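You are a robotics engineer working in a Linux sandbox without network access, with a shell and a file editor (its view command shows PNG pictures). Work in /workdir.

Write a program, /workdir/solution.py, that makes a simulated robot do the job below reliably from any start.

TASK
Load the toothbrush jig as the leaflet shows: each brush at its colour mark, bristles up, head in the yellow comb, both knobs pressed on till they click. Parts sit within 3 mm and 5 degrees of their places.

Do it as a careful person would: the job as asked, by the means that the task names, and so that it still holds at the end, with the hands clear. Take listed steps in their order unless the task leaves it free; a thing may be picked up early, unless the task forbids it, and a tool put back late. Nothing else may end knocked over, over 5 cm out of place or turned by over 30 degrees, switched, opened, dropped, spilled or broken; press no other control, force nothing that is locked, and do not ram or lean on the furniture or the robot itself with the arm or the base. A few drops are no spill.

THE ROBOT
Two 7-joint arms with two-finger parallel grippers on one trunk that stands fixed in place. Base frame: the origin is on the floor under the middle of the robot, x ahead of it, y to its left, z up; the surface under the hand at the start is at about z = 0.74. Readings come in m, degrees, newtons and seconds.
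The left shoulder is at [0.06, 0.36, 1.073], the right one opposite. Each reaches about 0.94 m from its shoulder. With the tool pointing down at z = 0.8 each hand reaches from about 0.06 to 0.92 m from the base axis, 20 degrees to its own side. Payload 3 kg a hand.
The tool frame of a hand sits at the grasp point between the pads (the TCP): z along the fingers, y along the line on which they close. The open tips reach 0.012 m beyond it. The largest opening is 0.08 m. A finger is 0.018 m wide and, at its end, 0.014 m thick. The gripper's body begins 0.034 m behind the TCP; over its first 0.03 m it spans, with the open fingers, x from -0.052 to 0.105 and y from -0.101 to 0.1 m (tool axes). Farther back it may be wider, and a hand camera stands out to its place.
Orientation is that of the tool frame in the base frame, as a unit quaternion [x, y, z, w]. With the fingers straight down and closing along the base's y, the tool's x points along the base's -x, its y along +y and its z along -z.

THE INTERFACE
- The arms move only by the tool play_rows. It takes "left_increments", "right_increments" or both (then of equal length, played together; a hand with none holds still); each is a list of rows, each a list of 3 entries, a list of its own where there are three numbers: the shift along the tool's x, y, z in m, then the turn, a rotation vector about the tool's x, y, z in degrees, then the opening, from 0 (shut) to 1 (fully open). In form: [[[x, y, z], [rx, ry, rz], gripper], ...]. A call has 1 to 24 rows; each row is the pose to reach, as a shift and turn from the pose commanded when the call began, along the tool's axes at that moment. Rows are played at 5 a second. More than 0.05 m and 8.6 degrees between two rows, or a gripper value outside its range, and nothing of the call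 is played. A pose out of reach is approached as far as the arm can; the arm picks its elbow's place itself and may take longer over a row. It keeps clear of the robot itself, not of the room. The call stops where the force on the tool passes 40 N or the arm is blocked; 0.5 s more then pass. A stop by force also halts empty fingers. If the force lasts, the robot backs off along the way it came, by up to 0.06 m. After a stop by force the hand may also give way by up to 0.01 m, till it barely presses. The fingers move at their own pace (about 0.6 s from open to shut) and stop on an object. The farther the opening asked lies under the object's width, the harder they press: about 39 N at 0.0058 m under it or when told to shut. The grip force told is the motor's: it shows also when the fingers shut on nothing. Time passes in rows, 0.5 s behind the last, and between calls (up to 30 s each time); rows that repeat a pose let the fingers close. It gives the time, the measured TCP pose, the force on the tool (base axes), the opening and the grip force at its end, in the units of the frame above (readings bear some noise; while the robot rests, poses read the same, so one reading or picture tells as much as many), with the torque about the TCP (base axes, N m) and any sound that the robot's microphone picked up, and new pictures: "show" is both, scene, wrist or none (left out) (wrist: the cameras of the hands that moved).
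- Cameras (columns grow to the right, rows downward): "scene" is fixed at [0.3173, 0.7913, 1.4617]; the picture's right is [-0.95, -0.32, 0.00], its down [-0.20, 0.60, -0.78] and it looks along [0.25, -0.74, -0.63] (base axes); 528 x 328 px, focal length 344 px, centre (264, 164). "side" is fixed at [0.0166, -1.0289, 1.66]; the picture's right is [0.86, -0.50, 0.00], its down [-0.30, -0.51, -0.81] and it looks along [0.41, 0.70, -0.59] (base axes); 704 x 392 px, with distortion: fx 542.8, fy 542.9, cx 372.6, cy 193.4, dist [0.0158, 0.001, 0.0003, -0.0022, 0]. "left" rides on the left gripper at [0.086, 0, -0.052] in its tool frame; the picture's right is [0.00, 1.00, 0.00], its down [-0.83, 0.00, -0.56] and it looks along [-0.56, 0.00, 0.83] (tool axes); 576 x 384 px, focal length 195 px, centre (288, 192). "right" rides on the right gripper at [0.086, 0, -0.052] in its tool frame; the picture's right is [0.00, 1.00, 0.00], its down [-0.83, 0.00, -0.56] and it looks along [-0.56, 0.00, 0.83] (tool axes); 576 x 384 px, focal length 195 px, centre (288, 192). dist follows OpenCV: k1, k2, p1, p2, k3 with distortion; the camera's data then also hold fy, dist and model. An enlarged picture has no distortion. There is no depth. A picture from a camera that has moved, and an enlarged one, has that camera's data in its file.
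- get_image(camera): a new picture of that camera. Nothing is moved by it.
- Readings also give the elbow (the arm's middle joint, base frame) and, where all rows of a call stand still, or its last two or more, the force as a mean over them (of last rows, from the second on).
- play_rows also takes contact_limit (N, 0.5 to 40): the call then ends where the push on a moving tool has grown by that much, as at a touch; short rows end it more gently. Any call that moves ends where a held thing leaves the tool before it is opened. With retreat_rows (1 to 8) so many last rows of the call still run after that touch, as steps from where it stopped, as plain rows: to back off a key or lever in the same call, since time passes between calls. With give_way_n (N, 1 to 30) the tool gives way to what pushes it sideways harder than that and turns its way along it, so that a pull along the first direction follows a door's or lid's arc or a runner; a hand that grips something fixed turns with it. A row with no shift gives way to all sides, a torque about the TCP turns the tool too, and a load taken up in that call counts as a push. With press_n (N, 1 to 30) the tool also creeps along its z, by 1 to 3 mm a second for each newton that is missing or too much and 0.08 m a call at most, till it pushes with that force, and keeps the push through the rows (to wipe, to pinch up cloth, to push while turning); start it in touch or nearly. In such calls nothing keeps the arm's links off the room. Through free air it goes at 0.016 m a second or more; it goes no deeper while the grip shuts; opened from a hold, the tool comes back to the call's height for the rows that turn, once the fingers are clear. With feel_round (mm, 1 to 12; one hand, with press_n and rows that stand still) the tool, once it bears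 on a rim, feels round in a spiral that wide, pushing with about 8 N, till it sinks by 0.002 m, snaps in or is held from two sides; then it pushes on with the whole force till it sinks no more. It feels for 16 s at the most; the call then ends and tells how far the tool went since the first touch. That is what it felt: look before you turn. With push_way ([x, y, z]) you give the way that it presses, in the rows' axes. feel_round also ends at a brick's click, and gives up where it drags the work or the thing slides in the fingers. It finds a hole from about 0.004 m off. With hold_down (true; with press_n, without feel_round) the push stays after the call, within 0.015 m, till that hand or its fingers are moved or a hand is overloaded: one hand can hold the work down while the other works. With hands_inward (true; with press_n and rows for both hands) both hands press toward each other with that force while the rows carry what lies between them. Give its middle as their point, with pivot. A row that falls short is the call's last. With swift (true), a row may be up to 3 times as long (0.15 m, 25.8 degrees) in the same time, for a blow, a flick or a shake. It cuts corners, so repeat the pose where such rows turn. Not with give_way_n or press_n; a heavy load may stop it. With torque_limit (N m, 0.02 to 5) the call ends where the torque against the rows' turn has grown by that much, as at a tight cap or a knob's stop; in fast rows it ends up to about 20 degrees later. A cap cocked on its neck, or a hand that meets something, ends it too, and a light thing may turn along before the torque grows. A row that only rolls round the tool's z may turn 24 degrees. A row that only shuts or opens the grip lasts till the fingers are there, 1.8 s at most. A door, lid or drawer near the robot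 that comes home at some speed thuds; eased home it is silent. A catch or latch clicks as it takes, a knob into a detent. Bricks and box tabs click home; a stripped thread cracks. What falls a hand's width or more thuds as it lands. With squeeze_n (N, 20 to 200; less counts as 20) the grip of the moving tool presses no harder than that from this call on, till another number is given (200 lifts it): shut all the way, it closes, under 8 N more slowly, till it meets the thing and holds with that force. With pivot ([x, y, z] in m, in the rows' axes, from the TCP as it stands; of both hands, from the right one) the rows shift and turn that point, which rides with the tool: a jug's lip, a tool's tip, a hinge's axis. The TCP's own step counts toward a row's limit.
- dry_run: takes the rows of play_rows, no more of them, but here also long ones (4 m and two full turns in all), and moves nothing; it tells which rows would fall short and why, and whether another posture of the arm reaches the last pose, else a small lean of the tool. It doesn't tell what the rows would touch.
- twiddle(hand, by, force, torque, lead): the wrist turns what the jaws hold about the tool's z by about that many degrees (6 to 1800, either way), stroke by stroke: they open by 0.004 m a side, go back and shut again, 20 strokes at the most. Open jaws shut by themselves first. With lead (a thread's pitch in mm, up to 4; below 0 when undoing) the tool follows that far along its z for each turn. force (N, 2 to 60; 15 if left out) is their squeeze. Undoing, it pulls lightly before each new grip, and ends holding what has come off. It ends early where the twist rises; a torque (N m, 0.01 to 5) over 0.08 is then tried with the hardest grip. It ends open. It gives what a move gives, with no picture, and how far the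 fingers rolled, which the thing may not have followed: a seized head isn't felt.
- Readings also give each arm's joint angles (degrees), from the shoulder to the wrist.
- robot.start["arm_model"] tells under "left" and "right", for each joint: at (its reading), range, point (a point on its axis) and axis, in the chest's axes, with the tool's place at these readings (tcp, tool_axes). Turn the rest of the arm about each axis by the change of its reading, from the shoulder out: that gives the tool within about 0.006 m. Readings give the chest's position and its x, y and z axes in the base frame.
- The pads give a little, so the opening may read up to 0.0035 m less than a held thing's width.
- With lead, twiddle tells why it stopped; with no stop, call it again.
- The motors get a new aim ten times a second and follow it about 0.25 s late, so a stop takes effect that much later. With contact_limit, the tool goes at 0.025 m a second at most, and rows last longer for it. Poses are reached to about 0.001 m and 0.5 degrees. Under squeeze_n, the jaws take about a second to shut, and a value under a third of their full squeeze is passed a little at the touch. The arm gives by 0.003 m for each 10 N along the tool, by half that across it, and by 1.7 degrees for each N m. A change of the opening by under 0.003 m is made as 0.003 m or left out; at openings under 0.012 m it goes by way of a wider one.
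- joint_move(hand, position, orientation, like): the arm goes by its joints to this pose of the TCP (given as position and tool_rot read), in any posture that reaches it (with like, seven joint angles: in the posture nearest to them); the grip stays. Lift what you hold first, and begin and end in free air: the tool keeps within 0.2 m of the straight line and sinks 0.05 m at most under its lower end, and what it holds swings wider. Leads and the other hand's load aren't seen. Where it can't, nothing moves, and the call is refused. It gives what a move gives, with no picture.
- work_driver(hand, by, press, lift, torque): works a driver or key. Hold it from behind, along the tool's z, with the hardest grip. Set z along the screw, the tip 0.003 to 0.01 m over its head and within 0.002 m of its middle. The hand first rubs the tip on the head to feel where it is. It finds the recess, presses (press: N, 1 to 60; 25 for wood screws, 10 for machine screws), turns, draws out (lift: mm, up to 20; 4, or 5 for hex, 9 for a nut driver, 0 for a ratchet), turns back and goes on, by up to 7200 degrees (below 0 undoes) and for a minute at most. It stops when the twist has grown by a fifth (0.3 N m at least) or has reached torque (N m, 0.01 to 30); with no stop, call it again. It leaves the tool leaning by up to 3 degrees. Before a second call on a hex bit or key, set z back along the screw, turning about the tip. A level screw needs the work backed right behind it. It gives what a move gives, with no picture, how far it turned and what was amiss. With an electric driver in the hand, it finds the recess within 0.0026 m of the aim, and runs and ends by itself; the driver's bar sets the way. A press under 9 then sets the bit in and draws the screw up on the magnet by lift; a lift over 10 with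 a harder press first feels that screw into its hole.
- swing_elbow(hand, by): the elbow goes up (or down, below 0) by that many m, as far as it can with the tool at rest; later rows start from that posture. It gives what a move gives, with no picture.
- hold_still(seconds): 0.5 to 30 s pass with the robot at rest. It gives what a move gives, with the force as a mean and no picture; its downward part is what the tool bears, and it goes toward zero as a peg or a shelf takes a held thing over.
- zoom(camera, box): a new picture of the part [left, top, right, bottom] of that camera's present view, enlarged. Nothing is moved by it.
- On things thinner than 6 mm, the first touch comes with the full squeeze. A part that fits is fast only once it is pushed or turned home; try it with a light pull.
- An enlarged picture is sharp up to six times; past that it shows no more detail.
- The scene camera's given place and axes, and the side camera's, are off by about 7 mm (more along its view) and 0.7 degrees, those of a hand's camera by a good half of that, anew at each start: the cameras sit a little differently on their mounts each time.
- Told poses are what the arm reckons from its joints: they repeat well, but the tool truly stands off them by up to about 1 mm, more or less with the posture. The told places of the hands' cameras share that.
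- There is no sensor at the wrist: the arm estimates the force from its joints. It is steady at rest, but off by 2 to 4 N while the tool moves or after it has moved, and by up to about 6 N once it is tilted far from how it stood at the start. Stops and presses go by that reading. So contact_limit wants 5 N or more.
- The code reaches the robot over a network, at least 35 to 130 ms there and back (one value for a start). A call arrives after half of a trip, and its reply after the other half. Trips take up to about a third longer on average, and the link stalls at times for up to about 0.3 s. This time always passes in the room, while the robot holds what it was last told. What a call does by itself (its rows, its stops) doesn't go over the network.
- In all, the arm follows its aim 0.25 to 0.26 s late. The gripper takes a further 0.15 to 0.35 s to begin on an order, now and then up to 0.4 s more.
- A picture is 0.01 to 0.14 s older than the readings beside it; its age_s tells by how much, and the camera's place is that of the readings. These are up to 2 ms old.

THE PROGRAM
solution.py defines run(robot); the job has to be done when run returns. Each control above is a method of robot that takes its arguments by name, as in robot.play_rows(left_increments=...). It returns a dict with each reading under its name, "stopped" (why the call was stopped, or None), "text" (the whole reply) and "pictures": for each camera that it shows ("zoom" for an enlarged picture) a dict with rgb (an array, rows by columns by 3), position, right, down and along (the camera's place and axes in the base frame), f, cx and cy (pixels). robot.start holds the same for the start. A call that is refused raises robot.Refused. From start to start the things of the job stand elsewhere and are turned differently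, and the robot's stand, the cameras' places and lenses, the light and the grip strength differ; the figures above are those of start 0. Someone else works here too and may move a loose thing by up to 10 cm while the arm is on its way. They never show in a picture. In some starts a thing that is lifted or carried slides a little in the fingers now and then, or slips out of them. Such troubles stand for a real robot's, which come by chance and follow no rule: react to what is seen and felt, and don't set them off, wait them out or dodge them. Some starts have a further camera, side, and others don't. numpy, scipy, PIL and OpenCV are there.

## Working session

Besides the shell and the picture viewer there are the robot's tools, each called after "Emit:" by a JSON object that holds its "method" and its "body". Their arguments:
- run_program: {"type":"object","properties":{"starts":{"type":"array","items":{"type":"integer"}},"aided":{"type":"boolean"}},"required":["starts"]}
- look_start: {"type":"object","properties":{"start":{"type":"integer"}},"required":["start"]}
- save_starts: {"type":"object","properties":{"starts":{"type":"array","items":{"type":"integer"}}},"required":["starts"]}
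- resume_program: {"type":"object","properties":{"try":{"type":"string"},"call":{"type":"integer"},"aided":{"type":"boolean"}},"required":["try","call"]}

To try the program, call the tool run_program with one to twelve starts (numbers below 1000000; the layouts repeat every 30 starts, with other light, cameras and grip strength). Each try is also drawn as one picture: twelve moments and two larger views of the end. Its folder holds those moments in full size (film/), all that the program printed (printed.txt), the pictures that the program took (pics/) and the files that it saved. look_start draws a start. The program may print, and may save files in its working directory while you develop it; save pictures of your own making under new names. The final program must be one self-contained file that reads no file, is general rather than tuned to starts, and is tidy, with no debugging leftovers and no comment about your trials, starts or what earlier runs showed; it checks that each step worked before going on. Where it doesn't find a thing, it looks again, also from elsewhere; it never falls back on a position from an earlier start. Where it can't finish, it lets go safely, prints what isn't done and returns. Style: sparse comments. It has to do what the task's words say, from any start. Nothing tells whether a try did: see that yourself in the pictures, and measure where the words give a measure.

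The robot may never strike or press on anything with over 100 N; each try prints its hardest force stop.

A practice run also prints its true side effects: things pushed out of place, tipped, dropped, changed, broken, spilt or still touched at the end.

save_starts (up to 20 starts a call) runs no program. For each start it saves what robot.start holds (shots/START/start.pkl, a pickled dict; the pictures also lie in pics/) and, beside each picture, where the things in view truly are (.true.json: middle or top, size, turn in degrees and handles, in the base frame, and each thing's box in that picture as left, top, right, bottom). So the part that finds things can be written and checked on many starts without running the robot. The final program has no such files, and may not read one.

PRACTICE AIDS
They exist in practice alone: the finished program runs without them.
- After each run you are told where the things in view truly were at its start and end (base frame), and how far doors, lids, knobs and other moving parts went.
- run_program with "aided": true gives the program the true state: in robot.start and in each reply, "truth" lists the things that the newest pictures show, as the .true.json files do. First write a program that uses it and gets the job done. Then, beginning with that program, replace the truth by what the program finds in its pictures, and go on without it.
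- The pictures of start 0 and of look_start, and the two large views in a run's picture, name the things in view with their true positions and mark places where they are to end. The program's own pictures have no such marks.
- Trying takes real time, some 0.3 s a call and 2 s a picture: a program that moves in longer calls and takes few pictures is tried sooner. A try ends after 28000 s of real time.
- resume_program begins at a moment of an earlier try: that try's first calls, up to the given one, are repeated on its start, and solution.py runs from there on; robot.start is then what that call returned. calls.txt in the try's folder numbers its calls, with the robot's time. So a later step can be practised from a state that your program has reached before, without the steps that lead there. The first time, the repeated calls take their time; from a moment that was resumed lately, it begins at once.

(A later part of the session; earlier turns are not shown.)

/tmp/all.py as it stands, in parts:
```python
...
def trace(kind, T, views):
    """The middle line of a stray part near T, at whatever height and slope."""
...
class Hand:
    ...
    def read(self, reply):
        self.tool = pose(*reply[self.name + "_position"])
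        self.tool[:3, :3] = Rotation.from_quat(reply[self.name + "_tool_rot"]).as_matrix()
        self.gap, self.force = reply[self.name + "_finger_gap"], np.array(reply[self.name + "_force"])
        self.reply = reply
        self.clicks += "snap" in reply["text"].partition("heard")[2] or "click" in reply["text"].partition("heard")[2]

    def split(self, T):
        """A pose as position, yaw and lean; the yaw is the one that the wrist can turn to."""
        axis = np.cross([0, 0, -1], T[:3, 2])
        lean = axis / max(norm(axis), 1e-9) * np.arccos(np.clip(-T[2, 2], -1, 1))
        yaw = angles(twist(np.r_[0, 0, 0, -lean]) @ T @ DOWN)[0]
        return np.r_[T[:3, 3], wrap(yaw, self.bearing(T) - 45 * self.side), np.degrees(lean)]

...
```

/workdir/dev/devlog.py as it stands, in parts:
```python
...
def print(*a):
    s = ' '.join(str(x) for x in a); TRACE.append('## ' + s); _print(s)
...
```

```bash
cd /workdir/dev; cat p1_geometry.py p2_shapes.py
```

```text
"""Loads the toothbrush jig: two combs, ten brushes, the keeper bar and two knobs.

Everything is measured with the hand cameras. Lengths are in m, angles in degrees.
Poses are 4 x 4 matrices in the base frame. A part's own frame sits in the middle of
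its underside, with x along its length (towards the head of a brush).
"""
import collections
import contextlib
import functools
import itertools

import cv2
import numpy as np
from scipy.optimize import least_squares
from scipy.spatial.transform import Rotation

MM = 0.001
inv = np.linalg.inv
norm = np.linalg.norm


class Trouble(Exception):
    """A step did not work; the parts have to be looked at again."""


class Lost(Exception):
    """The job cannot go on."""


# ---------------------------------------------------------------- geometry

def pose(x=0.0, y=0.0, z=0.0, yaw=0.0, pitch=0.0, roll=0.0):
    T = np.eye(4)
    if yaw or pitch or roll:
        T[:3, :3] = Rotation.from_euler("ZYX", [yaw, pitch, roll], degrees=True).as_matrix()
    T[:3, 3] = x, y, z
    return T


def twist(v):
    """The pose for a shift and a rotation vector in radians."""
    T = np.eye(4)
    T[:3, :3] = cv2.Rodrigues(np.array(v[3:6], float))[0]
    T[:3, 3] = v[:3]
    return T


def apply(T, points):
    return np.asarray(points) @ T[:3, :3].T + T[:3, 3]


def raised(T, height):
    return pose(z=height) @ T


def angles(T):
    """Yaw, pitch and roll."""
    return np.degrees([np.arctan2(T[1, 0], T[0, 0]), -np.arcsin(np.clip(T[2, 0], -1, 1)),
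                       np.arctan2(T[2, 1], T[2, 2])])


def wrap(angle, middle=0.0):
    return (angle - middle + 180) % 360 - 180 + middle


def block(x, y, z):
    """The corners of a box, from its ranges in mm."""
    return np.array(list(itertools.product(x, y, z)), float) * MM


def disc(x, y, z, rx, ry=None, n=16):
    a = np.arange(n) * 2 * np.pi / n
    return np.column_stack([x + rx * np.cos(a), y + (ry or rx) * np.sin(a), np.full(n, z)]) * MM


def spans(low, high, n):
    cuts = np.linspace(low, high, n + 1)
    return list(zip(cuts, cuts[1:]))


class Boxes:
    """Oriented boxes that stand in the way of the hand or of the view."""

    def __init__(self, placed):
        items = [(T, piece.min(0), piece.max(0)) for T, pieces in placed for piece in pieces]
        self.middle = np.array([apply(T, (low + high) / 2) for T, low, high in items])
        self.axes = np.array([T[:3, :3].T for T, _, _ in items])
        self.half = np.array([(high - low) / 2 for _, low, high in items])

    def clearance(self, other, T, limit=20 * MM):
        """The least gap, up to the limit, to other boxes that are moved by T."""
        middle, axes = apply(T, other.middle), other.axes @ T[:3, :3].T
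        extent = [np.einsum("nak,na->nk", np.abs(a), h) for a, h in ((self.axes, self.half), (axes, other.half))]
        offset = self.middle[:, None] - middle
        i, j = np.nonzero((np.abs(offset) - extent[0][:, None] - extent[1] < limit).all(-1))
        if not len(i):
            return limit
        a, b = self.axes[i], axes[j]
        ways = np.concatenate([a, b, np.cross(a[:, :, None], b[:, None]).reshape(-1, 9, 3) + 1e-9], 1)
        ways /= norm(ways, axis=2, keepdims=True)
        gaps = np.abs(ways @ offset[i, j, :, None])
        for own, half in ((a, self.half[i]), (b, other.half[j])):
            gaps -= np.abs(ways @ own.transpose(0, 2, 1)) @ half[..., None]
        return min(limit, gaps.max(1).min())

    def hide(self, eye, points, margin=0.0):
        """Which points the boxes hide from the eye."""
        hidden = np.zeros(len(points), bool)
        for middle, axes, half in zip(self.middle, self.axes, self.half + margin):
            start, ray = axes @ (eye - middle), (points - eye) @ axes.T + 1e-12
            a, b = (-half - start) / ray, (half - start) / ray
            near, far = np.minimum(a, b).max(1), np.maximum(a, b).min(1)
            hidden |= (near < far) & (near > 0) & (far < 1)
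        return hidden


# ---------------------------------------------------------------- shapes
# An outline is a list of (shade, convex pieces); the shade is what sets it off in a picture.

PLATE = 10 * MM
SLOTS = [29 * (4.5 - i) for i in range(10)]
MARK_X, POST_X, POST_Y = -110.5, 5.5, 166
COMB_X = {"yellow": 48.5, "blue": -48.5}
COMB_FLOOR, SOCKET_TOP, SHOULDER, PIN_TOP = 16, 7.6, 29, 52.5


def socket(x, side):
    return [block((x - 12.4, x + 12.4), (156.7 * side, 161.8 * side), (0, SOCKET_TOP))] + [
        block((x + 7.6 * s, x + 12.4 * s), (140.2 * side, 156.7 * side), (0, SOCKET_TOP)) for s in (1, -1)]


def mark(y, inset=0):
    return block((MARK_X - 6.9 + inset, MARK_X + 6.9 - inset), (y - 10.4 + inset, y + 10.4 - inset), (0,))


SOCKETS = [piece for x in COMB_X.values() for side in (1, -1) for piece in socket(x, side)]
WALLS = [block(x, (-146, 146), (0, 25)) for x in ((-102.5, -96.5), (97, 103))]
POSTS = [block((POST_X - r, POST_X + r), (y - r, y + r), (0, top))
         for y in (POST_Y, -POST_Y) for r, top in ((8, SHOULDER), (3, PIN_TOP))]
BASE = [block((-120, 105), (-179, 179), (-10, 0)), block((-12, 12), (-200, 200), (-10, -4))]
JIG_SOLID = BASE + WALLS + POSTS + SOCKETS
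PLATE_RIM = [block(x, y, (0,)) for x in spans(-120, 105, 4) for y in spans(-179, 179, 6)]


def comb_outline(colour, slot, halo):
    """A bright colour spreads beyond its edges by the halo."""
    sides = [-156] + [y + s * slot / 2 for y in SLOTS[::-1] for s in (-1, 1)] + [156]
    teeth, across = list(zip(sides[::2], sides[1::2])), (-7 - halo, 7 + halo)
    body = [block(x, across, (0, COMB_FLOOR + halo)) for x in spans(-156, 156, 12)]
    body += [np.vstack([block((a - halo / 2, b + halo / 2), across, (COMB_FLOOR, 22 + halo)),
                        block((a + 1.6 - halo / 2, b - 1.6 + halo / 2), across, (26 + halo,))]) for a, b in teeth]
    return [(colour, body), ("lit " + colour, [block((a + 1.6, b - 1.6), (-7, 7), (26,)) for a, b in teeth])]


def brush_pieces():
    sections = [(-94.4, 2.5, 1.6, 8.3), (-91.5, 4.7, 1.4, 9.3), (-87.2, 5.1, 5.2, 9.6), (-82, 5.8, 0, 10.5),
                (-70, 6.7, -0.5, 11.6), (-50, 7.2, -0.4, 11.8), (-25, 6.8, -0.4, 12), (-5, 6, -0.4, 11.4),
                (12, 6.5, -0.4, 11.5), (27, 4.7, 1.1, 10.3), (42, 3.6, 2, 7.7), (55, 3.1, 1.8, 6.6), (64, 4.7, 1, 7.5),
                (76, 6.8, 0.6, 6.2), (87, 5.9, 1.4, 6.4), (92, 3.7, 2.4, 6), (94.1, 1.3, 2.9, 4.4)]
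    a = np.radians(np.arange(15, 360, 30))
    rings = [np.column_stack([np.full(12, x), 1.035 * w * np.cos(a), (high + low + 1.035 * (high - low) * np.sin(a)) / 2])
             for x, w, low, high in sections]
    return [np.vstack(pair) * MM for pair in zip(rings, rings[1:])]


BRUSH_CAP, BRUSH_BODY = np.vstack(brush_pieces()[:2]), brush_pieces()[2:]
BRUSH_PADS = [disc(-8.2, 0, 11.2, 9.3, 3.9), disc(15.9, 0, 11.1, 10.8, 5.8)]
BRISTLES = np.vstack([disc(77.9, 0, z, 13.2, 5.3, 12) for z in (5, 17.8)])


class Kind:
    """A sort of part, lying in one way. The pads grip it up to its flank; turns leave it looking the same."""

    def __init__(self, sort, colour, outline, solid, width, flank, turns):
        self.sort, self.colour, self.name = sort, colour, f"{colour} {sort}"
        self.outline, self.solid, self.turns = outline, solid, turns
        self.width, self.flank = width * MM, flank * MM
        self.boxes, self.corners = Boxes([(pose(), solid)]), np.vstack(solid)
        self.half, _, self.top = self.corners.max(0)
        self.back = solid[0][:, 2].max()
        self.upright, self.stance, self.stances, self.righted = self, pose(), [self], None

    def turned(self, turn):
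        S = turn @ pose(z=-self.back / 2)
        S = raised(S, -apply(S, self.corners)[:, 2].min())
        outline = [(shade, [apply(S, p) for p in pieces if np.ptp(p[:, 2])]) for shade, pieces in self.outline]
        solid = [apply(S, piece) for piece in self.solid]
        _, width, height = np.ptp(solid[0], axis=0) / MM
        kind = Kind(self.sort, self.colour, outline, solid, width, 0.5 * height + 3, (0,))
        kind.upright, kind.stance = self.upright, S @ self.stance
        return kind

    def tumble(self, turn, righted):
        """Adds a way to lie after a fall; a quarter turn leads from it to the righted one."""
        self.stances.append(self.turned(turn))
        self.stances[-1].righted = righted
        return self.stances[-1]


def brush_kind(colour):
    outline = [(colour, BRUSH_BODY + [BRISTLES]), ("not " + colour, BRUSH_PADS)]
    if colour == "white":
        outline = [("light", BRUSH_BODY[:10]), ("blue", BRUSH_PADS + [BRUSH_CAP, BRISTLES])]
    solid = [block((-94, 30), (-7, 7), (0, 11)), block((30, 62), (-4.5, 4.5), (0, 9)),
             block((62, 94), (-6.5, 6.5), (0, 18))]
    kind = Kind("brush", colour, outline, solid, 13, 8, (0,))
    sides = [kind.tumble(pose(roll=roll), kind) for roll in (90, -90)]
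    kind.tumble(pose(pitch=-2.5, roll=180), sides[0])
    return kind


def comb_kind(colour, slot, halo):
    solid = [block((-156, 156), (-7, 7), (0, 26))]
    kind = Kind("comb", colour, comb_outline(colour, slot, halo), solid, 14, 24, (0, 180))
    kind.tumble(pose(roll=180), kind.tumble(pose(roll=90), kind))
    return kind


BRUSHES = {colour: brush_kind(colour) for colour in ("green", "pink", "orange", "white")}
SEATED_BRUSH = [block((-94, 62), (-3.4, 3.4), (0, 11)), block((62, 94), (-6.5, 6.5), (0, 14))]  # it yields a little
COMBS = {"blue": comb_kind("blue", 15.9, 0.1), "yellow": comb_kind("yellow", 8.7, 0.65)}
BAR = Kind("bar", "red", [("red", [block(x, (-9, 9), (0, 10)) for x in spans(-178, 178, 12)]),
                          ("not lit red", [disc(x, 0, 10, 3.6) for x in (POST_Y, -POST_Y)])],
           [block((-178, 178), (-9, 9), (0, 10))], 18, 10, (0, 180))
BAR.tumble(pose(roll=90), BAR)
KNOB = Kind("knob", "brass",
            [("brass", [np.vstack([disc(0, 0, z, r, n=24) for z, r in ((0, 9), (16.5, 9), (18, 7.7))])])],
            [block((-9, 9), (-9, 9), (0, 18))], 18, 16, range(0, 360, 30))
LYING_KNOB = KNOB.tumble(pose(pitch=90), KNOB)
UPTURNED_KNOB = KNOB.tumble(pose(pitch=180), LYING_KNOB)
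LEAFLET_LEAN = pose(pitch=30)
LEAFLET = [block((0, 30), (-212, 212), (-10, 310))]
LEAFLET_FACE = [apply(LEAFLET_LEAN, block((0,), y, z)) for y in spans(-210, 210, 6) for z in spans(0, 240, 4)]


def finger_pieces(gap):
    """Both fingers in the tool frame."""
    h = gap / MM / 2
    steps = (((-9, 9), 0, 14.5, (-5, 12)), ((-10, 10), 7, 20, (-13, -5)), ((-10.5, 10.5), 10, 26, (-34, -13)))
    return [block(x, (s * (h + a), s * (h + b)), z) for s in (1, -1) for x, a, b, z in steps]


PALM = [block((-24, 24), (-102, 102), (-60, -34))]
BODY = [(pose(), PALM + [block((-32, 32), (-103, 103), (-125, -60)), block((-53, -24), (-19, 19), (-82, -41)),
                         block((-90, 90), (-90, 90), (-230, -125))]),
        (pose(94 * MM, 0, -65 * MM, pitch=-34), [block((-15, 15), (-15, 15), (-15, 15))])]
HAND_BODY = Boxes(BODY)
WHOLE_HAND = Boxes(BODY + [(pose(), finger_pieces(0.03))])
```

```bash
cd /workdir/runs; cat 037_start66/printed.txt | head -30; grep -n "stopped on its way" 037_start66/trace.txt | head -3; cat 037_start69/printed.txt | head -30; grep -n "stopped on its way" 037_start69/trace.txt | head -3
```

```text
faults {9, 2, 14, 7} {3, 11, 14}
Looking again: the yellow comb slipped out of the fingers.
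Looking again: the white brush slipped out of the fingers.
Looking again: something lies under the white brush.
Looking again: the right hand was stopped on its way.
Looking again: the right hand was stopped on its way.
Looking again: the right hand was stopped on its way.
Looking again: the right hand was stopped on its way.
Looking again: the right hand was stopped on its way.
Looking again: the right hand was stopped on its way.
Looking again: the right hand was stopped on its way.
Looking again: the right hand was stopped on its way.
Looking again: the right hand was stopped on its way.
Looking again: the right hand was stopped on its way.
Giving up: the white brush could not be seated. Not loaded: white brush, white brush, white brush, pink brush, orange brush, orange brush, red bar, brass knob, brass knob.
real 1235 cpu 239
620:## Looking again: the right hand was stopped on its way.
625:## Looking again: the right hand was stopped on its way.
630:## Looking again: the right hand was stopped on its way.
faults {2, 12, 4, 15} {3, 5, 15}
Looking again: the blue comb slipped out of the fingers.
Looking again: the blue comb slipped out of the fingers.
Looking again: the yellow comb slipped out of the fingers.
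Looking again: the green brush slipped out of the fingers.
Looking again: the orange brush slipped out of the fingers.
Looking again: the left hand was stopped on its way.
Looking again: the left hand was stopped on its way.
Looking again: the left hand was stopped on its way.
Looking again: the left hand was stopped on its way.
Looking again: the left hand was stopped on its way.
Looking again: the left hand was stopped on its way.
Looking again: the left hand was stopped on its way.
Looking again: the left hand was stopped on its way.
Looking again: the left hand was stopped on its way.
Looking again: the left hand was stopped on its way.
Looking again: the left hand was stopped on its way.
Giving up: the orange brush could not be seated. Not loaded: orange brush, red bar, brass knob, brass knob.
real 1293 cpu 220
746:## Looking again: the left hand was stopped on its way.
751:## Looking again: the left hand was stopped on its way.
756:## Looking again: the left hand was stopped on its way.
```

```bash
cd /workdir/runs; sed -n 596,632p 037_start66/trace.txt | sed 's/, /,/g' | cut -c1-330; echo; sed -n 735,756p 037_start69/trace.txt | sed 's/, /,/g' | cut -c1-330
```

```text
1083.9 r [560.0,-293.3,928.8] [88.8,-0.2,0.0] gap 80.2 grip 0.1 F [0.1,-0.3,-1.6] M [0.13,-0.07,-0.07] q [6,5,2,136,0,39,-81] v152 
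1087.0 r [621.1,-609.9,951.9] [-0.1,0.3,0.1] gap 80.2 grip 0.1 F [1.4,-0.2,-2.3] M [0.24,0.19,0.08] q [-5,20,-20,111,9,50,-30] v152 
1088.0 r [620.3,-609.7,953.7] [0.5,-0.2,-0.2] gap 80.2 grip 0.1 F [0.9,-1.0,-2.0] M [0.44,0.05,0.09] q [-5,20,-20,112,9,50,-30] v152 
1092.5 l [500.6,43.2,808.8] [-90.5,-0.0,-0.2] gap 43.3 grip 0.1 F [1.0,-1.7,1.1] M [0.1,0.23,0.22] q [11,28,23,128,-23,28,-39] v152 
#  sight white brush 0.81 [502.02,25.95,740.02,89.23,-0.0,0.0] [-1.3,-0.59,0.0,-0.04,-0.0,0.0]
1094.3 l [502.3,42.7,770.9] [-91.0,-0.0,-0.2] gap 23.2 grip 0.0 F [1.0,-1.1,2.1] M [0.17,0.17,0.04] q [13,33,20,126,-26,25,-37] v153 
1095.7 l [502.1,41.4,753.7] [-91.0,0.0,0.0] gap 23.2 grip 0.0 F [0.1,-0.3,3.7] M [0.12,-0.03,0.11] q [14,36,18,124,-28,24,-36] v153 
1096.9 l [502.1,41.5,753.7] [-91.0,0.0,0.0] gap 10.3 grip 30.3 F [0.1,-0.3,3.5] M [0.1,-0.01,0.11] q [14,36,18,124,-28,24,-36] v153 
1098.2 l [502.1,41.7,793.6] [-91.0,0.0,0.0] gap 10.3 grip 30.0 F [1.8,-1.1,0.3] M [0.03,0.25,-0.01] q [12,30,22,126,-24,27,-38] v153 
1103.2 l [617.2,9.9,909.8] [-179.8,-44.7,0.1] gap 9.9 grip 29.7 F [-0.1,-0.2,3.6] M [0.31,0.03,0.3] q [-34,55,64,117,-11,21,-158] v153 
1107.0 r [563.1,-322.4,968.9] [94.5,23.7,-5.0] gap 60.0 grip 0.1 F [1.1,-1.9,-2.0] M [0.63,-0.1,0.07] q [-1,0,0,136,35,44,-121] v153 
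1112.3 r [511.0,-71.3,982.6] [176.6,44.7,-8.8] gap 60.0 grip 0.0 F [1.3,1.3,-2.1] M [0.21,-0.1,-0.05] q [116,-35,-89,146,19,8,-176] v153 
#  gauge white brush 0.77 [0.58,-0.89,-0.23,-0.49,-0.24,0.02]
1115.2 r [514.9,-58.5,967.1] [176.4,44.9,-9.3] gap 35.0 grip 0.0 F [1.0,-1.2,-2.1] M [0.65,-0.2,0.18] q [123,-36,-94,145,19,5,-176] v155 
1116.6 r [520.9,-27.2,935.9] [176.4,45.0,-9.2] gap 35.0 grip 0.0 F [0.6,-0.8,-1.3] M [0.45,-0.24,0.03] q [136,-40,-104,141,18,0,-176] v155 
1118.8 r [526.5,-1.9,911.5] [176.9,45.0,-8.8] gap 35.0 grip 0.1 F [2.7,-1.5,-2.5] M [0.53,-0.19,0.2] q [145,-43,-111,137,17,-2,-176] v155 
1119.9 r [526.4,-1.9,911.5] [177.0,45.1,-8.7] gap 11.8 grip 29.9 F [2.7,-1.3,-2.5] M [0.54,-0.17,0.22] q [145,-43,-111,137,17,-2,-176] v155 
1120.9 l [617.0,9.4,909.9] [-179.9,-44.9,0.1] gap 30.0 grip 0.1 F [0.9,-1.4,2.6] M [0.3,0.05,0.17] q [-34,55,65,117,-11,21,-158] v155 
1123.0 l [616.9,94.5,994.5] [-179.9,-44.8,0.1] gap 30.0 grip 0.1 F [2.2,-1.5,2.9] M [0.22,0.02,-0.01] q [-54,50,78,122,-9,32,-160] v155 
#  gauge white brush 0.83 [-0.72,-1.23,0.0,-1.32,-0.0,-0.0]
1127.3 l [618.3,352.5,972.8] [-89.7,-22.7,0.3] gap 30.0 grip 0.1 F [1.3,0.1,2.7] M [0.0,0.1,0.27] q [-64,20,62,122,6,50,-97] v156 
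1131.1 l [621.0,609.4,954.0] [-0.1,0.1,-0.2] gap 30.0 grip 0.0 F [1.2,-2.8,1.4] M [0.24,0.18,0.26] q [-50,21,28,112,-12,50,-16] v156 
1135.5 r [503.2,89.1,834.7] [100.4,-2.2,-1.3] gap 11.8 grip 30.1 F [0.2,0.6,-1.8] M [0.02,-0.08,0.04] q [164,-96,-90,102,-97,94,-14] v156 right hand out of reach,approached as far as the arm can: row 19 (row 19: joint 1 at its end (1 is at the shoulder); short by 0.008 m and 6.0 degrees)
1136.3 r [503.2,88.4,833.8] [100.0,-2.1,-1.2] gap 11.8 grip 30.1 F [2.4,0.0,-1.5] M [0.26,0.04,0.02] q [164,-97,-89,103,-98,94,-14] v156 right hand out of reach,approached as far as the arm can: row 1 (row 1: joint 1,2 at its end (1 is at the shoulder); short by 0.013 m and 3.0 degrees)
## Looking again: the right hand was stopped on its way.
1137.7 r [503.1,88.8,874.5] [100.0,-2.0,-1.3] gap 11.8 grip 30.0 F [0.8,0.1,-2.0] M [0.13,-0.08,0.02] q [164,-86,-91,103,-88,90,-14] v156 
#  gauge white brush 0.91 [-0.07,0.34,0.0,0.53,-0.0,0.0]
1138.9 r [503.1,88.6,873.5] [100.1,-2.0,-1.3] gap 11.8 grip 30.0 F [1.0,-0.2,-2.0] M [0.24,0.02,-0.01] q [164,-86,-91,103,-88,90,-14] v157 right hand out of reach,approached as far as the arm can: row 2 (row 2: joint 1 at its end (1 is at the shoulder); short by 0.026 m and 4.0 degrees)
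1139.7 r [502.8,88.4,871.9] [100.1,-2.1,-1.2] gap 11.8 grip 29.7 F [1.3,-0.3,-2.4] M [0.22,0.03,-0.08] q [164,-89,-90,103,-90,92,-14] v157 right hand out of reach,approached as far as the arm can: row 1 (row 1: joint 1 at its end (1 is at the shoulder); short by 0.025 m and 4.0 degrees)
## Looking again: the right hand was stopped on its way.
1141.0 r [503.0,88.0,912.2] [100.0,-2.0,-1.3] gap 11.8 grip 30.1 F [-0.7,-0.2,-2.4] M [0.44,-0.15,-0.05] q [164,-80,-91,102,-82,89,-14] v157 
#  gauge white brush 0.88 [0.01,0.19,-0.0,0.21,-0.0,-0.0]
1142.3 r [502.7,87.3,902.4] [99.2,-2.6,-1.3] gap 11.8 grip 30.1 F [-0.6,0.0,-2.2] M [0.19,-0.19,-0.03] q [164,-81,-91,102,-83,90,-13] v158 right hand out of reach,approached as far as the arm can: row 2 (row 2: joint 1 at its end (1 is at the shoulder); short by 0.03 m and 3.0 degrees)
1143.1 r [502.5,87.2,900.8] [99.2,-2.6,-1.1] gap 11.8 grip 29.9 F [-1.0,-0.6,-1.6] M [0.11,-0.09,-0.01] q [164,-83,-90,102,-84,91,-13] v158 right hand out of reach,approached as far as the arm can: row 1 (row 1: joint 1 at its end (1 is at the shoulder); short by 0.035 m and 3.0 degrees)
## Looking again: the right hand was stopped on its way.
1144.4 r [502.1,87.3,940.8] [99.2,-2.6,-1.1] gap 11.8 grip 30.5 F [-0.8,0.1,-1.5] M [0.38,-0.26,0.03] q [164,-79,-88,102,-80,92,-14] v158 
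#  gauge white brush 0.85 [0.02,0.15,-0.0,0.22,0.0,-0.0]

1272.0 l [512.6,57.9,966.6] [-177.1,-44.6,-9.5] gap 34.7 grip 0.1 F [1.6,-1.3,0.1] M [0.1,0.59,0.05] q [123,-36,-94,145,20,5,-177] v164 
1273.3 l [519.7,27.7,935.1] [-177.1,-44.6,-9.5] gap 34.7 grip 0.0 F [1.7,-0.1,0.6] M [0.11,0.64,-0.01] q [136,-39,-104,141,20,0,-177] v164 
1275.5 l [524.5,2.7,911.1] [-177.1,-44.6,-9.5] gap 34.7 grip 0.2 F [1.8,-0.2,1.6] M [0.15,0.64,-0.09] q [146,-42,-110,138,19,-3,-177] v164 
1276.8 l [524.5,2.7,911.1] [-176.9,-44.7,-9.1] gap 11.9 grip 32.3 F [0.6,-1.0,1.0] M [0.2,0.57,0.01] q [145,-42,-110,138,19,-3,-177] v164 
1278.0 r [615.4,-9.3,909.9] [180.2,44.6,-0.1] gap 29.9 grip 0.2 F [0.1,0.5,-0.5] M [-0.06,0.04,0.06] q [-1,30,30,113,54,32,-202] v164 
1279.9 r [615.4,-93.5,994.7] [180.2,44.6,-0.1] gap 29.9 grip 0.1 F [1.7,1.4,0.2] M [-0.18,0.24,0.36] q [-9,15,28,119,53,46,-200] v164 
#  gauge orange brush 0.83 [0.32,-0.35,0.0,0.12,-0.0,0.0]
1284.1 r [618.7,-352.1,973.4] [90.2,22.5,0.0] gap 29.9 grip 0.2 F [0.8,2.0,-0.8] M [-0.06,0.19,0.08] q [-13,10,9,122,26,53,-112] v165 
1287.9 r [620.7,-609.9,953.2] [0.0,-0.1,-0.1] gap 29.9 grip 0.0 F [-1.0,1.0,-2.0] M [-0.16,-0.1,0.11] q [-12,19,-12,112,5,50,-27] v165 
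1290.8 l [565.9,-132.6,832.3] [-178.6,-14.5,-8.7] gap 11.9 grip 32.0 F [-0.6,-0.6,0.0] M [0.08,0.08,0.06] q [164,-99,-92,97,-105,74,-97] v165 left hand out of reach,approached as far as the arm can: row 6 (row 6: joint 1,2 at its end (1 is at the shoulder); short by 0.01 m and 2.0 degrees)
1291.5 l [565.4,-132.9,832.5] [-178.7,-14.5,-8.6] gap 11.9 grip 32.3 F [-0.4,-0.6,0.1] M [0.08,0.12,0.05] q [164,-99,-92,97,-105,74,-97] v165 left hand out of reach,approached as far as the arm can: row 1 (row 1: joint 1,2 at its end (1 is at the shoulder); short by 0.026 m and 5.0 degrees)
## Looking again: the left hand was stopped on its way.
1292.9 l [565.4,-133.3,872.7] [-178.7,-14.5,-8.6] gap 11.9 grip 31.9 F [-1.1,-0.5,-0.1] M [0.09,0.05,0.02] q [164,-91,-92,98,-98,72,-96] v165 
#  gauge orange brush 0.87 [-0.02,0.26,0.0,-0.04,-0.0,-0.0]
1294.2 l [565.4,-133.2,872.6] [-178.7,-14.5,-8.6] gap 11.9 grip 31.7 F [-1.3,-0.3,-0.1] M [0.08,0.03,0.02] q [164,-91,-92,98,-98,72,-96] v166 left hand out of reach,approached as far as the arm can: row 2 (row 2: joint 1 at its end (1 is at the shoulder); short by 0.035 m and 5.0 degrees)
1295.0 l [565.4,-133.2,872.7] [-178.7,-14.5,-8.6] gap 11.9 grip 32.0 F [-1.0,-0.3,-0.1] M [0.07,0.06,0.02] q [164,-91,-92,98,-98,72,-96] v166 left hand out of reach,approached as far as the arm can: row 1 (row 1: joint 1 at its end (1 is at the shoulder); short by 0.035 m and 5.0 degrees)
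## Looking again: the left hand was stopped on its way.
1296.4 l [565.8,-133.0,913.1] [-178.7,-14.5,-8.6] gap 11.9 grip 31.5 F [-0.7,-0.8,2.1] M [0.19,-0.02,0.15] q [164,-84,-92,98,-91,71,-96] v166 
#  gauge orange brush 0.87 [-0.02,0.08,0.0,0.08,0.0,0.0]
1297.7 l [566.5,-132.6,912.0] [-178.7,-14.5,-8.6] gap 11.9 grip 32.1 F [0.7,-1.4,-0.1] M [0.13,0.19,0.26] q [164,-86,-91,98,-93,73,-96] v167 left hand out of reach,approached as far as the arm can: row 2 (row 2: joint 1 at its end (1 is at the shoulder); short by 0.033 m and 4.0 degrees)
1298.5 l [566.4,-132.6,912.1] [-178.7,-14.5,-8.6] gap 11.9 grip 32.0 F [0.5,-1.5,0.1] M [0.13,0.18,0.26] q [164,-86,-91,98,-93,73,-96] v167 left hand out of reach,approached as far as the arm can: row 1 (row 1: joint 1 at its end (1 is at the shoulder); short by 0.034 m and 4.0 degrees)
## Looking again: the left hand was stopped on its way.
```

```bash
cd /workdir/runs; python3 - <<'E'
import re,glob
for f in sorted(glob.glob('03[3-7]_*/trace.txt')):
    qs=[list(map(int,m.split(','))) for m in re.findall(r' q \[([^]]*)\]',open(f).read())]
    print(f.split('/')[0], [max(abs(q[i]) for q in qs) for i in (0,2)], min(q[1] for q in qs), sum(abs(q[2])>65 for q in qs), end=' | ')
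E
echo; for r in 62 67 70 71 72 73; do grep -n "fingers met" 037_start$r/trace.txt | head -4 | tr '\n' ' '; echo; done
```

```text
033_start30 [44, 31] -14 0 | 033_start33 [63, 31] -14 0 | 033_start34 [49, 40] -16 0 | 033_start41 [68, 39] -10 0 | 033_start42 [45, 30] -13 0 | 033_start43 [55, 46] -13 0 | 033_start44 [49, 37] -15 0 | 033_start46 [63, 38] -13 0 | 034_start35 [62, 44] -12 0 | 034_start47 [61, 39] -14 0 | 034_start49 [58, 44] -13 0 | 034_start50 [49, 31] -12 0 | 034_start53 [53, 41] -13 0 | 034_start56 [54, 47] -14 0 | 034_start57 [60, 36] -13 0 | 034_start59 [48, 36] -13 0 | 035_start60 [61, 56] -13 0 | 035_start61 [59, 45] -16 0 | 035_start62 [51, 41] -14 0 | 035_start63 [96, 108] -16 2 | 035_start64 [72, 43] -19 0 | 035_start65 [67, 50] -13 0 | 036_start62 [164, 110] -92 17 | 036_start64 [80, 52] -27 0 | 036_start66 [63, 56] -22 0 | 036_start67 [74, 51] -13 0 | 036_start68 [61, 46] -15 0 | 036_start69 [104, 122] -33 3 | 036_start70 [60, 45] -13 0 | 036_start71 [73, 77] -17 1 | 037_start62 [73, 50] -13 0 | 037_start66 [164, 111] -99 47 | 037_start67 [62, 41] -13 0 | 037_start69 [164, 118] -99 72 | 037_start70 [63, 48] -16 0 | 037_start71 [58, 48] -12 0 | 037_start72 [70, 71] -16 1 | 037_start73 [77, 67] -18 2 | 
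701:## Looking again: the fingers met something beside the green brush. 
651:## Looking again: the fingers met something beside the pink brush. 
661:## Looking again: the fingers met something beside the green brush. 773:## Looking again: the fingers met something beside the green brush. 1263:## Looking again: the fingers met something beside the pink brush. 
807:## Looking again: the fingers met something beside the green brush. 838:## Looking again: the fingers met something beside the green brush. 879:## Looking again: the fingers met something beside the green brush. 
646:## Looking again: the fingers met something beside the green brush. 
103:## Looking again: the fingers met something beside the blue comb. 612:## Looking again: the fingers met something beside the green brush. 974:## Looking again: the fingers met something beside the green brush. 1137:## Looking again: the fingers met something beside the green brush. 
```

```bash
cd /workdir/runs; f(){ sed -n $2,$3p 037_start$1/trace.txt | sed -E 's/ q \[[^]]*\]//; s/, /,/g' | cut -c1-210; echo; }; f 62 690 701; f 67 640 651; f 70 650 661; f 71 796 807; f 72 636 646; f 73 602 612
```

```text
1109.2 r [668.5,-79.7,779.9] [179.1,-0.0,0.0] gap 15.6 grip 0.1 F [0.3,3.2,0.9] M [-0.24,0.11,-0.01] v157 stops so far: 1,the hardest at 40 N
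1110.5 r [668.4,-79.7,804.6] [179.1,-0.0,0.0] gap 15.6 grip 0.0 F [-1.3,1.7,-0.7] M [-0.3,-0.21,-0.03] v157 stops so far: 1,the hardest at 40 N
1112.0 r [668.1,-79.9,834.7] [179.1,-0.0,0.0] gap 44.4 grip 0.1 F [1.2,3.0,1.5] M [-0.41,0.1,0.07] v157 stops so far: 1,the hardest at 40 N
#  check orange brush 0.87 [-0.21,0.52,0.0,0.23,-0.0,0.0]
1115.5 r [644.4,-344.2,928.2] [89.6,0.2,-0.1] gap 44.4 grip 0.0 F [-1.0,3.4,1.9] M [-0.49,-0.03,0.02] v158 stops so far: 1,the hardest at 40 N
1118.6 r [620.7,-610.9,953.7] [0.1,-0.3,-0.0] gap 44.4 grip 0.0 F [0.2,2.3,0.5] M [-0.19,0.11,-0.14] v158 stops so far: 1,the hardest at 40 N
1122.2 l [669.2,179.7,834.6] [0.2,-0.1,0.1] gap 45.0 grip 0.0 F [0.3,0.4,-0.1] M [-0.1,0.1,0.02] v158 stops so far: 1,the hardest at 40 N
#  check green brush 0.91 [-0.64,0.46,0.0,-0.46,-0.0,0.0]
#  BACK green brush
1123.8 l [668.8,181.3,801.4] [0.2,0.2,-0.2] gap 17.1 grip 0.0 F [1.2,-0.5,-0.2] M [0.07,0.21,0.01] v159 stops so far: 1,the hardest at 40 N
1125.3 l [669.6,180.1,788.2] [-0.3,0.2,-0.2] gap 17.1 grip 0.1 F [0.5,-1.3,1.2] M [0.18,0.04,-0.01] v159 stops so far: 1,the hardest at 40 N | stopped in row 1 (left hand): the force on the tool changed by as m
## Looking again: the fingers met something beside the green brush.

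#  check orange brush 0.88 [-0.54,-0.05,0.0,0.25,-0.0,0.0]
1041.5 r [646.0,-386.1,927.8] [93.6,0.2,-0.1] gap 44.7 grip 0.0 F [0.4,-2.1,0.3] M [0.14,-0.01,0.07] v146 stops so far: 1,the hardest at 40 N
1044.9 r [619.8,-610.4,953.5] [0.1,0.1,0.1] gap 44.7 grip 0.0 F [-0.4,-0.4,1.1] M [0.16,0.15,0.12] v146 stops so far: 1,the hardest at 40 N
#  unwind right [7.3,22.2,-33.8,111.2,15.7,51.3,-34.6]
1046.6 r [619.6,-610.5,953.9] [0.2,0.2,0.1] gap 44.7 grip 0.0 F [-1.6,-1.6,1.0] M [0.01,-0.06,0.01] v146 stops so far: 1,the hardest at 40 N
1050.0 l [647.8,303.6,891.8] [-93.8,0.0,0.3] gap 45.2 grip 0.0 F [0.9,-0.8,0.7] M [-0.1,-0.03,-0.15] v146 stops so far: 1,the hardest at 40 N
1053.3 l [676.3,21.1,835.2] [-180.5,-0.0,-0.3] gap 45.2 grip 0.0 F [1.2,-0.3,0.6] M [-0.08,0.04,-0.18] v146 stops so far: 1,the hardest at 40 N
#  check pink brush 0.9 [-0.33,1.6,0.0,0.53,-0.0,0.0]
#  BACK pink brush
1055.0 l [675.7,21.6,802.4] [-180.3,0.2,-0.0] gap 17.4 grip 0.1 F [1.2,-0.6,1.2] M [0.12,0.1,-0.19] v147 stops so far: 1,the hardest at 40 N
1056.5 l [675.8,21.0,789.1] [-180.3,0.2,-0.0] gap 17.4 grip 0.1 F [0.2,-0.8,1.6] M [0.05,-0.04,0.02] v147 stops so far: 1,the hardest at 40 N | stopped in row 1 (left hand): the force on the tool changed by as 
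## Looking again: the fingers met something beside the pink brush.

#  recognise [(1,0.46,[740.0,-94.0,-0.0,0.0]),(1,0.4,[742.0,-94.0,-1.0,-1.0]),(2,0.28,[740.0,91.0,-0.0,0.0]),(2,0.26,[740.0,-93.0,-0.0,0.0]),(3,0.25,[740.0,-92.0,-0.0,0.0])]
#  relay green brush left -15 0 0 0 0.02 [580.0,200.66,740.08,0.0,-0.0,0.0]
1300.5 r [635.7,-317.3,927.7] [88.4,-0.0,-0.2] gap 80.0 grip 0.1 F [0.1,1.5,1.7] M [0.01,0.05,0.07] v191 
1303.7 r [621.9,-611.0,953.6] [0.3,-0.1,0.3] gap 80.0 grip 0.1 F [1.2,0.5,-0.2] M [0.18,-0.04,0.11] v191 
1304.7 r [620.1,-609.8,952.7] [0.0,0.0,-0.2] gap 80.0 grip 0.1 F [1.2,1.5,0.4] M [0.03,-0.02,0.04] v191 
#  unwind right [12.1,23.5,-38.9,111.3,18.7,51.4,-36.4]
1306.5 r [620.1,-609.7,953.2] [0.0,-0.1,0.1] gap 80.0 grip 0.0 F [0.9,0.7,0.2] M [0.15,-0.17,-0.01] v191 
1310.9 l [668.6,80.4,833.6] [-0.2,-0.1,2.7] gap 39.7 grip 0.2 F [0.8,1.2,-1.3] M [0.09,0.18,0.03] v191 
#  sight green brush 0.69 [684.73,81.2,763.1,-0.09,2.92,0.01] [1.15,0.19,0.0,0.29,-0.0,-0.0]
1312.5 l [670.3,81.5,801.3] [-0.2,0.1,3.2] gap 19.5 grip 0.2 F [0.1,1.5,-0.7] M [-0.04,0.02,-0.14] v192 
1314.0 l [670.5,81.5,788.0] [-0.2,0.1,3.2] gap 19.5 grip 0.1 F [1.1,1.6,0.4] M [0.11,0.27,0.13] v192 stopped in row 1 (left hand): the force on the tool changed by as much as was asked; the commanded pose now l
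## Looking again: the fingers met something beside the green brush.

1357.5 r [668.9,-130.3,835.6] [180.1,-0.2,-0.3] gap 45.3 grip 0.1 F [-0.6,-0.3,0.7] M [0.06,-0.07,0.15] v189 
#  check orange brush 0.89 [0.15,0.24,0.0,0.35,-0.0,0.0]
1361.1 r [645.5,-360.3,926.3] [93.4,-0.1,-0.6] gap 45.3 grip 0.0 F [0.7,1.3,1.3] M [-0.11,0.21,0.06] v190 
1364.5 r [621.3,-610.5,953.5] [0.1,0.2,0.3] gap 45.3 grip 0.1 F [0.3,0.4,0.6] M [-0.13,0.04,0.02] v190 
1365.4 r [620.4,-610.1,952.6] [0.1,0.0,-0.1] gap 45.3 grip 0.0 F [-0.1,-0.2,1.9] M [0.06,0.0,0.0] v190 
1368.8 l [648.8,345.7,891.3] [-93.9,-0.2,-0.2] gap 45.1 grip 0.1 F [0.3,-0.8,0.9] M [-0.29,0.22,0.1] v190 
1372.2 l [676.1,100.3,836.6] [-180.5,-0.5,-0.6] gap 45.1 grip 0.1 F [0.4,-0.2,0.2] M [-0.24,0.36,0.21] v190 
#  check green brush 0.87 [0.36,1.48,0.0,0.35,-0.0,0.0]
#  BACK green brush
1373.4 l [675.9,101.9,803.1] [-180.0,-0.3,-0.1] gap 17.2 grip 0.0 F [0.1,-0.9,-0.5] M [-0.01,0.22,0.16] v191 
1374.9 l [676.1,101.4,788.2] [-180.5,-0.3,0.0] gap 17.2 grip 0.2 F [1.7,-0.5,-0.7] M [-0.2,0.34,0.22] v191 stopped in row 1 (left hand): the force on the tool changed by as much as was asked; the commanded pose
## Looking again: the fingers met something beside the green brush.

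#  unwind right [7.4,22.2,-33.8,111.2,15.6,51.2,-34.4]
1077.6 r [620.3,-610.2,953.2] [-0.0,0.0,0.1] gap 44.8 grip 0.0 F [-0.9,1.4,0.1] M [0.03,-0.09,-0.05] v147 
1081.0 l [644.8,385.9,890.9] [-93.2,0.0,0.3] gap 45.4 grip 0.1 F [1.1,0.2,-0.7] M [0.2,0.08,0.13] v147 
1084.5 l [668.2,181.1,835.1] [-179.5,-0.1,0.2] gap 45.4 grip 0.1 F [1.6,-0.5,-0.6] M [0.12,0.01,-0.04] v147 
#  unwind left [-13.4,38.8,31.8,106.8,-28.8,42.9,-145.2]
1086.1 l [667.7,181.4,834.6] [-179.7,-0.1,0.3] gap 45.4 grip 0.1 F [0.2,-1.2,-1.6] M [0.44,0.13,-0.04] v147 
#  check green brush 0.89 [-0.18,1.25,0.0,0.0,-0.0,0.0]
#  BACK green brush
1087.3 l [668.6,180.0,802.0] [-179.2,-0.1,0.2] gap 17.3 grip 0.1 F [0.1,-0.6,0.1] M [0.23,-0.15,0.05] v148 
1089.0 l [669.9,181.7,786.6] [-179.5,0.1,-0.2] gap 17.3 grip 0.1 F [2.2,-2.0,-1.8] M [0.44,0.05,0.08] v148 stopped in row 2 (left hand): the force on the tool changed by as much as was asked; the commanded pose
## Looking again: the fingers met something beside the green brush.

#  trace [628.84,-232.44,745.46,0.0,-0.0,0.0]
#  recognise [(1,0.23,[740.0,95.0,-0.0,0.0]),(0,0.22,[740.0,-0.0,-0.0,0.0]),(1,0.22,[740.0,44.0,-0.0,0.0]),(1,0.2,[740.0,1.0,-0.0,0.0]),(1,0.19,[736.0,96.0,-0.0,0.0])]
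#  relay green brush left -15 0 0 0 0.02 [660.0,300.44,740.04,0.0,-0.0,0.0]
1249.6 r [624.5,-414.5,926.4] [93.4,0.3,-0.2] gap 79.8 grip 0.1 F [-0.6,1.0,1.7] M [-0.15,-0.2,-0.11] v177 
1253.0 r [619.9,-609.8,953.5] [0.0,0.0,0.1] gap 79.8 grip 0.0 F [-1.9,0.6,2.5] M [-0.23,-0.41,-0.18] v177 
1257.1 l [669.5,181.3,830.1] [-0.2,0.3,2.6] gap 39.5 grip 0.2 F [-1.7,0.1,-0.2] M [0.33,-0.37,-0.03] v177 
1258.1 l [668.3,182.3,832.1] [-0.2,-0.2,2.5] gap 39.5 grip 0.0 F [-2.4,0.7,-2.2] M [0.07,-0.44,0.01] v177 
#  sight green brush 0.73 [683.44,181.4,762.86,-0.17,2.56,0.01] [0.71,0.1,0.0,0.17,-0.0,-0.0]
1259.7 l [668.7,181.2,800.9] [-0.2,-0.2,2.5] gap 19.5 grip 0.1 F [-1.9,-0.3,-0.9] M [0.2,-0.47,-0.03] v178 
1260.9 l [669.2,180.0,797.0] [-0.2,-0.2,2.5] gap 19.5 grip 0.0 F [-3.1,0.6,-1.0] M [0.24,-0.45,0.0] v178 stopped in row 1 (left hand): the force on the tool changed by as much as was asked; the commanded pose n
## Looking again: the fingers met something beside the green brush.
```

```bash
cd /workdir/runs; cat 037_start70/printed.txt; grep -nE "^#" 037_start70/trace.txt | grep -E "check|DROP|BACK|Looking|direct|relay|handover|examine" | sed 's/, /,/g' | cut -c1-150 | tail -75
```

```text
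faults {10, 3, 14, 7} {3, 11, 15}
Looking again: the yellow comb slipped out of the fingers.
Looking again: the yellow comb slipped out of the fingers.
Looking again: the yellow comb slipped out of the fingers.
Looking again: the white brush slipped out of the fingers.
Looking again: the green brush does not lie as it was put.
Looking again: the fingers met something beside the green brush.
Looking again: the fingers met something beside the green brush.
Looking again: the green brush is not where it should be.
Looking again: the white brush slipped out of the fingers.
Looking again: the fingers met something beside the pink brush.
Looking again: the red bar slipped out of the fingers.
The jig is loaded.
real 2657 cpu 695
1020:#  check white brush 0.95 [0.4,0.39,0.0,0.18,-0.0,0.0]
1021:#  direct white brush left -8 0 0 0.025
1037:#  check white brush 0.94 [0.4,0.24,0.0,0.02,-0.0,0.0]
1038:#  direct white brush right -8 0 0 0.025
1056:#  check white brush 0.83 [-0.6,0.34,0.0,0.17,-0.0,0.0]
1057:#  direct white brush right -8 0 0 0.025
1066:#  DROP white brush [643.42,-246.79,812.65,36.22,-0.11,-0.04]
1069:## Looking again: the white brush slipped out of the fingers.
1097:#  examine white brush [0.0,-0.0,-90.0] 0.7746 [622.65,-256.08,745.43,45.09,-4.05,0.0]
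1098:#  relay white brush right -8 0 0 0 0.023 [500.0,-173.34,740.08,90.0,-0.0,0.0]
1123:#  examine white brush [0.0,-0.0,-90.0] 0.8656 [500.21,-174.16,740.33,90.21,-0.0,0.0]
1124:#  handover white brush
1162:#  examine white brush [0.0,-0.0,0.0] 0.9255 [501.96,-52.32,740.33,-90.17,0.0,0.0]
1167:#  check pink brush 0.91 [-0.05,0.52,0.0,-0.65,-0.0,0.0]
1169:#  check white brush 0.94 [0.18,1.09,0.0,-0.39,-0.0,0.0]
1171:#  check green brush 0.91 [0.09,0.08,0.0,-0.03,-0.0,0.0]
1173:#  check white brush 0.93 [0.76,0.84,0.0,-0.32,-0.0,0.0]
1177:#  check green brush 0.9 [0.27,0.35,0.0,0.32,-0.0,0.0]
1180:#  check white brush 0.82 [-0.38,0.5,0.0,0.16,-0.0,0.0]
1181:#  direct white brush right -8 0 0 0.025
1197:#  check white brush 0.82 [0.56,0.01,0.0,0.11,-0.0,0.0]
1198:#  direct pink brush right -8 0 0 0.025
1215:#  check pink brush 0.87 [-0.29,0.43,0.0,0.1,-0.0,0.0]
1216:#  direct orange brush left -8 -8 0 0.025
1235:#  check orange brush 0.91 [0.67,-0.09,0.0,-0.1,-0.0,0.0]
1236:#  direct orange brush right -15 0 0 0.025
1255:#  check orange brush 0.8 [-0.13,-0.39,0.0,0.33,-0.0,0.0]
1259:#  check pink brush 0.89 [0.05,0.14,0.0,-1.24,-0.0,0.0]
1260:#  BACK pink brush
1263:## Looking again: the fingers met something beside the pink brush.
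1288:#  examine pink brush [0.0,-0.0,0.0] 0.9032 [684.04,22.64,766.62,-1.11,-0.51,0.0]
1289:#  relay pink brush left -8 0 0 0 0.019 [780.0,182.66,740.08,-30.0,-0.0,0.0]
1312:#  examine pink brush [0.0,-0.0,0.0] 0.8117 [781.67,181.77,739.82,-29.98,0.0,0.0]
1314:#  check white brush 0.8 [0.15,-0.36,0.0,-0.02,-0.0,0.0]
1316:#  check green brush 0.9 [0.28,-0.42,0.0,-0.69,-0.0,0.0]
1318:#  check white brush 0.93 [0.72,0.38,0.0,-0.97,-0.0,0.0]
1321:#  check orange brush 0.92 [0.75,-0.04,0.0,-0.02,-0.0,0.0]
1326:#  check green brush 0.81 [0.6,0.52,0.0,-1.16,-0.0,0.0]
1331:#  check white brush 0.8 [-0.09,0.08,0.0,-0.51,-0.0,0.0]
1333:#  check pink brush 0.85 [-0.44,0.04,0.0,-0.08,-0.0,0.0]
1335:#  check orange brush 0.82 [-0.58,-0.28,0.0,0.25,-0.0,0.0]
1337:#  check white brush 0.8 [0.5,-0.6,0.0,-0.43,-0.0,0.0]
1338:#  direct pink brush left -8 0 0 0.025
1360:#  check pink brush 0.9 [0.5,0.09,0.0,-0.63,-0.0,0.0]
1362:#  check white brush 0.75 [0.24,-0.05,0.0,0.21,-0.0,0.0]
1364:#  check green brush 0.91 [0.31,-0.36,0.0,-0.58,-0.0,0.0]
1366:#  check white brush 0.94 [0.66,0.49,0.0,-0.83,-0.0,0.0]
1369:#  check orange brush 0.9 [0.52,0.31,0.0,0.01,-0.0,0.0]
1373:#  check pink brush 0.92 [0.37,0.03,0.0,-0.62,-0.0,0.0]
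1377:#  check green brush 0.82 [0.55,0.58,0.0,-0.97,-0.0,0.0]
1382:#  check white brush 0.81 [-0.24,0.27,0.0,-0.32,-0.0,0.0]
1384:#  check pink brush 0.85 [-0.28,0.16,0.0,0.01,-0.0,0.0]
1386:#  check orange brush 0.82 [-0.37,-0.27,0.0,0.35,-0.0,0.0]
1388:#  check white brush 0.8 [0.45,-0.44,0.0,-0.36,-0.0,0.0]
1409:#  examine red bar [0.0,-0.0,0.0] 0.8987 [828.92,-164.54,740.33,86.53,-0.0,0.0]
1410:#  direct red bar right 0 -8 0 0.024
1420:#  DROP red bar [754.24,-103.57,816.54,88.53,-0.11,-0.06]
1423:## Looking again: the red bar slipped out of the fingers.
1447:#  examine red bar [0.0,-0.0,0.0] 0.7754 [756.63,-103.37,783.89,89.34,0.3,-0.0]
1448:#  relay red bar right 0 0 0 0 0.03 [500.0,-89.85,740.08,90.0,-0.0,0.0]
1474:#  examine red bar [0.0,-0.0,0.0] 0.8448 [499.33,-90.27,740.33,89.84,-0.0,0.0]
1479:#  check white brush 0.62 [1.43,-1.37,0.0,0.02,-0.0,0.0]
1481:#  check green brush 0.91 [-0.02,-0.39,0.0,-0.55,-0.0,0.0]
1483:#  check white brush 0.93 [0.54,0.51,0.0,-0.84,-0.0,0.0]
1486:#  check orange brush 0.91 [0.74,0.43,0.0,-0.18,-0.0,0.0]
1489:#  check pink brush 0.92 [0.63,-0.26,0.0,-0.67,-0.0,0.0]
1494:#  check green brush 0.89 [0.1,0.3,0.0,-0.49,-0.0,0.0]
1497:#  check white brush 0.85 [-0.32,0.17,0.0,-0.38,-0.0,0.0]
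1499:#  check pink brush 0.87 [-0.23,0.31,0.0,-0.1,-0.0,0.0]
1501:#  check orange brush 0.83 [0.8,-0.04,0.0,-0.01,-0.0,0.0]
1503:#  check white brush 0.84 [0.63,-0.57,0.0,-0.45,-0.0,0.0]
1504:#  direct red bar right 0 0 0 0.03
1524:#  check red bar 0.98 [0.0,-0.85,0.0,0.07,-0.0,0.0]
1525:#  direct brass knob left 0 0 0 0.03
1550:#  direct brass knob right 0 0 0 0.03
```

```bash
cd /workdir/runs; python3 - <<'E'
import re,glob,numpy as np
for pre in ('033','034','035','036','037'):
    A={}
    for f in sorted(glob.glob(pre+'_*/trace.txt')):
        last=None; prev={}
        for l in open(f):
            m=re.match(r'[\d.]+ ([lr]) \[([-\d.]+), ([-\d.]+), ([-\d.]+)\]',l)
            if m: last=float(m[3])
            m=re.match(r'#  check (\w+) brush ([\d.]+)',l)
            if m:
                a=float(m[2]); A.setdefault(m[1],[]).append(a)
                k=[k for k in prev if abs(k-last)<8]
                if k and a-prev[k[0]]<-0.07: print(f.split('/')[0],m[1],prev[k[0]],a)
                prev[k[0] if k else last]=a
    print(pre,{k:(len(v),np.round(np.percentile(v,[0,5,50]),2).tolist()) for k,v in A.items()})
E
```

```text
033 {'green': (16, [0.89, 0.89, 0.9]), 'pink': (16, [0.87, 0.88, 0.91]), 'white': (32, [0.75, 0.8, 0.94]), 'orange': (16, [0.86, 0.87, 0.89])}
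034 {'green': (16, [0.84, 0.86, 0.91]), 'pink': (16, [0.85, 0.86, 0.9]), 'white': (32, [0.76, 0.78, 0.94]), 'orange': (16, [0.83, 0.84, 0.89])}
035 {'green': (13, [0.85, 0.85, 0.9]), 'pink': (14, [0.86, 0.87, 0.9]), 'white': (24, [0.78, 0.79, 0.92]), 'orange': (12, [0.84, 0.85, 0.88])}
036 {'green': (16, [0.86, 0.86, 0.89]), 'pink': (15, [0.83, 0.85, 0.9]), 'white': (35, [0.79, 0.8, 0.9]), 'orange': (16, [0.84, 0.85, 0.88])}
037_start62 green 0.89 0.78
037_start67 white 0.93 0.8
037_start67 white 0.82 0.21
037_start67 white 0.81 0.69
037_start70 green 0.91 0.65
037_start70 green 0.89 0.82
037_start70 white 0.94 0.8
037_start70 green 0.9 0.81
037_start70 white 0.75 0.62
037_start71 white 0.84 0.71
037_start71 pink 0.85 0.74
037_start72 green 0.9 0.82
037_start73 green 0.91 0.69
037 {'green': (75, [0.65, 0.8, 0.89]), 'pink': (55, [0.74, 0.85, 0.9]), 'white': (104, [0.21, 0.72, 0.86]), 'orange': (40, [0.8, 0.82, 0.88])}
```

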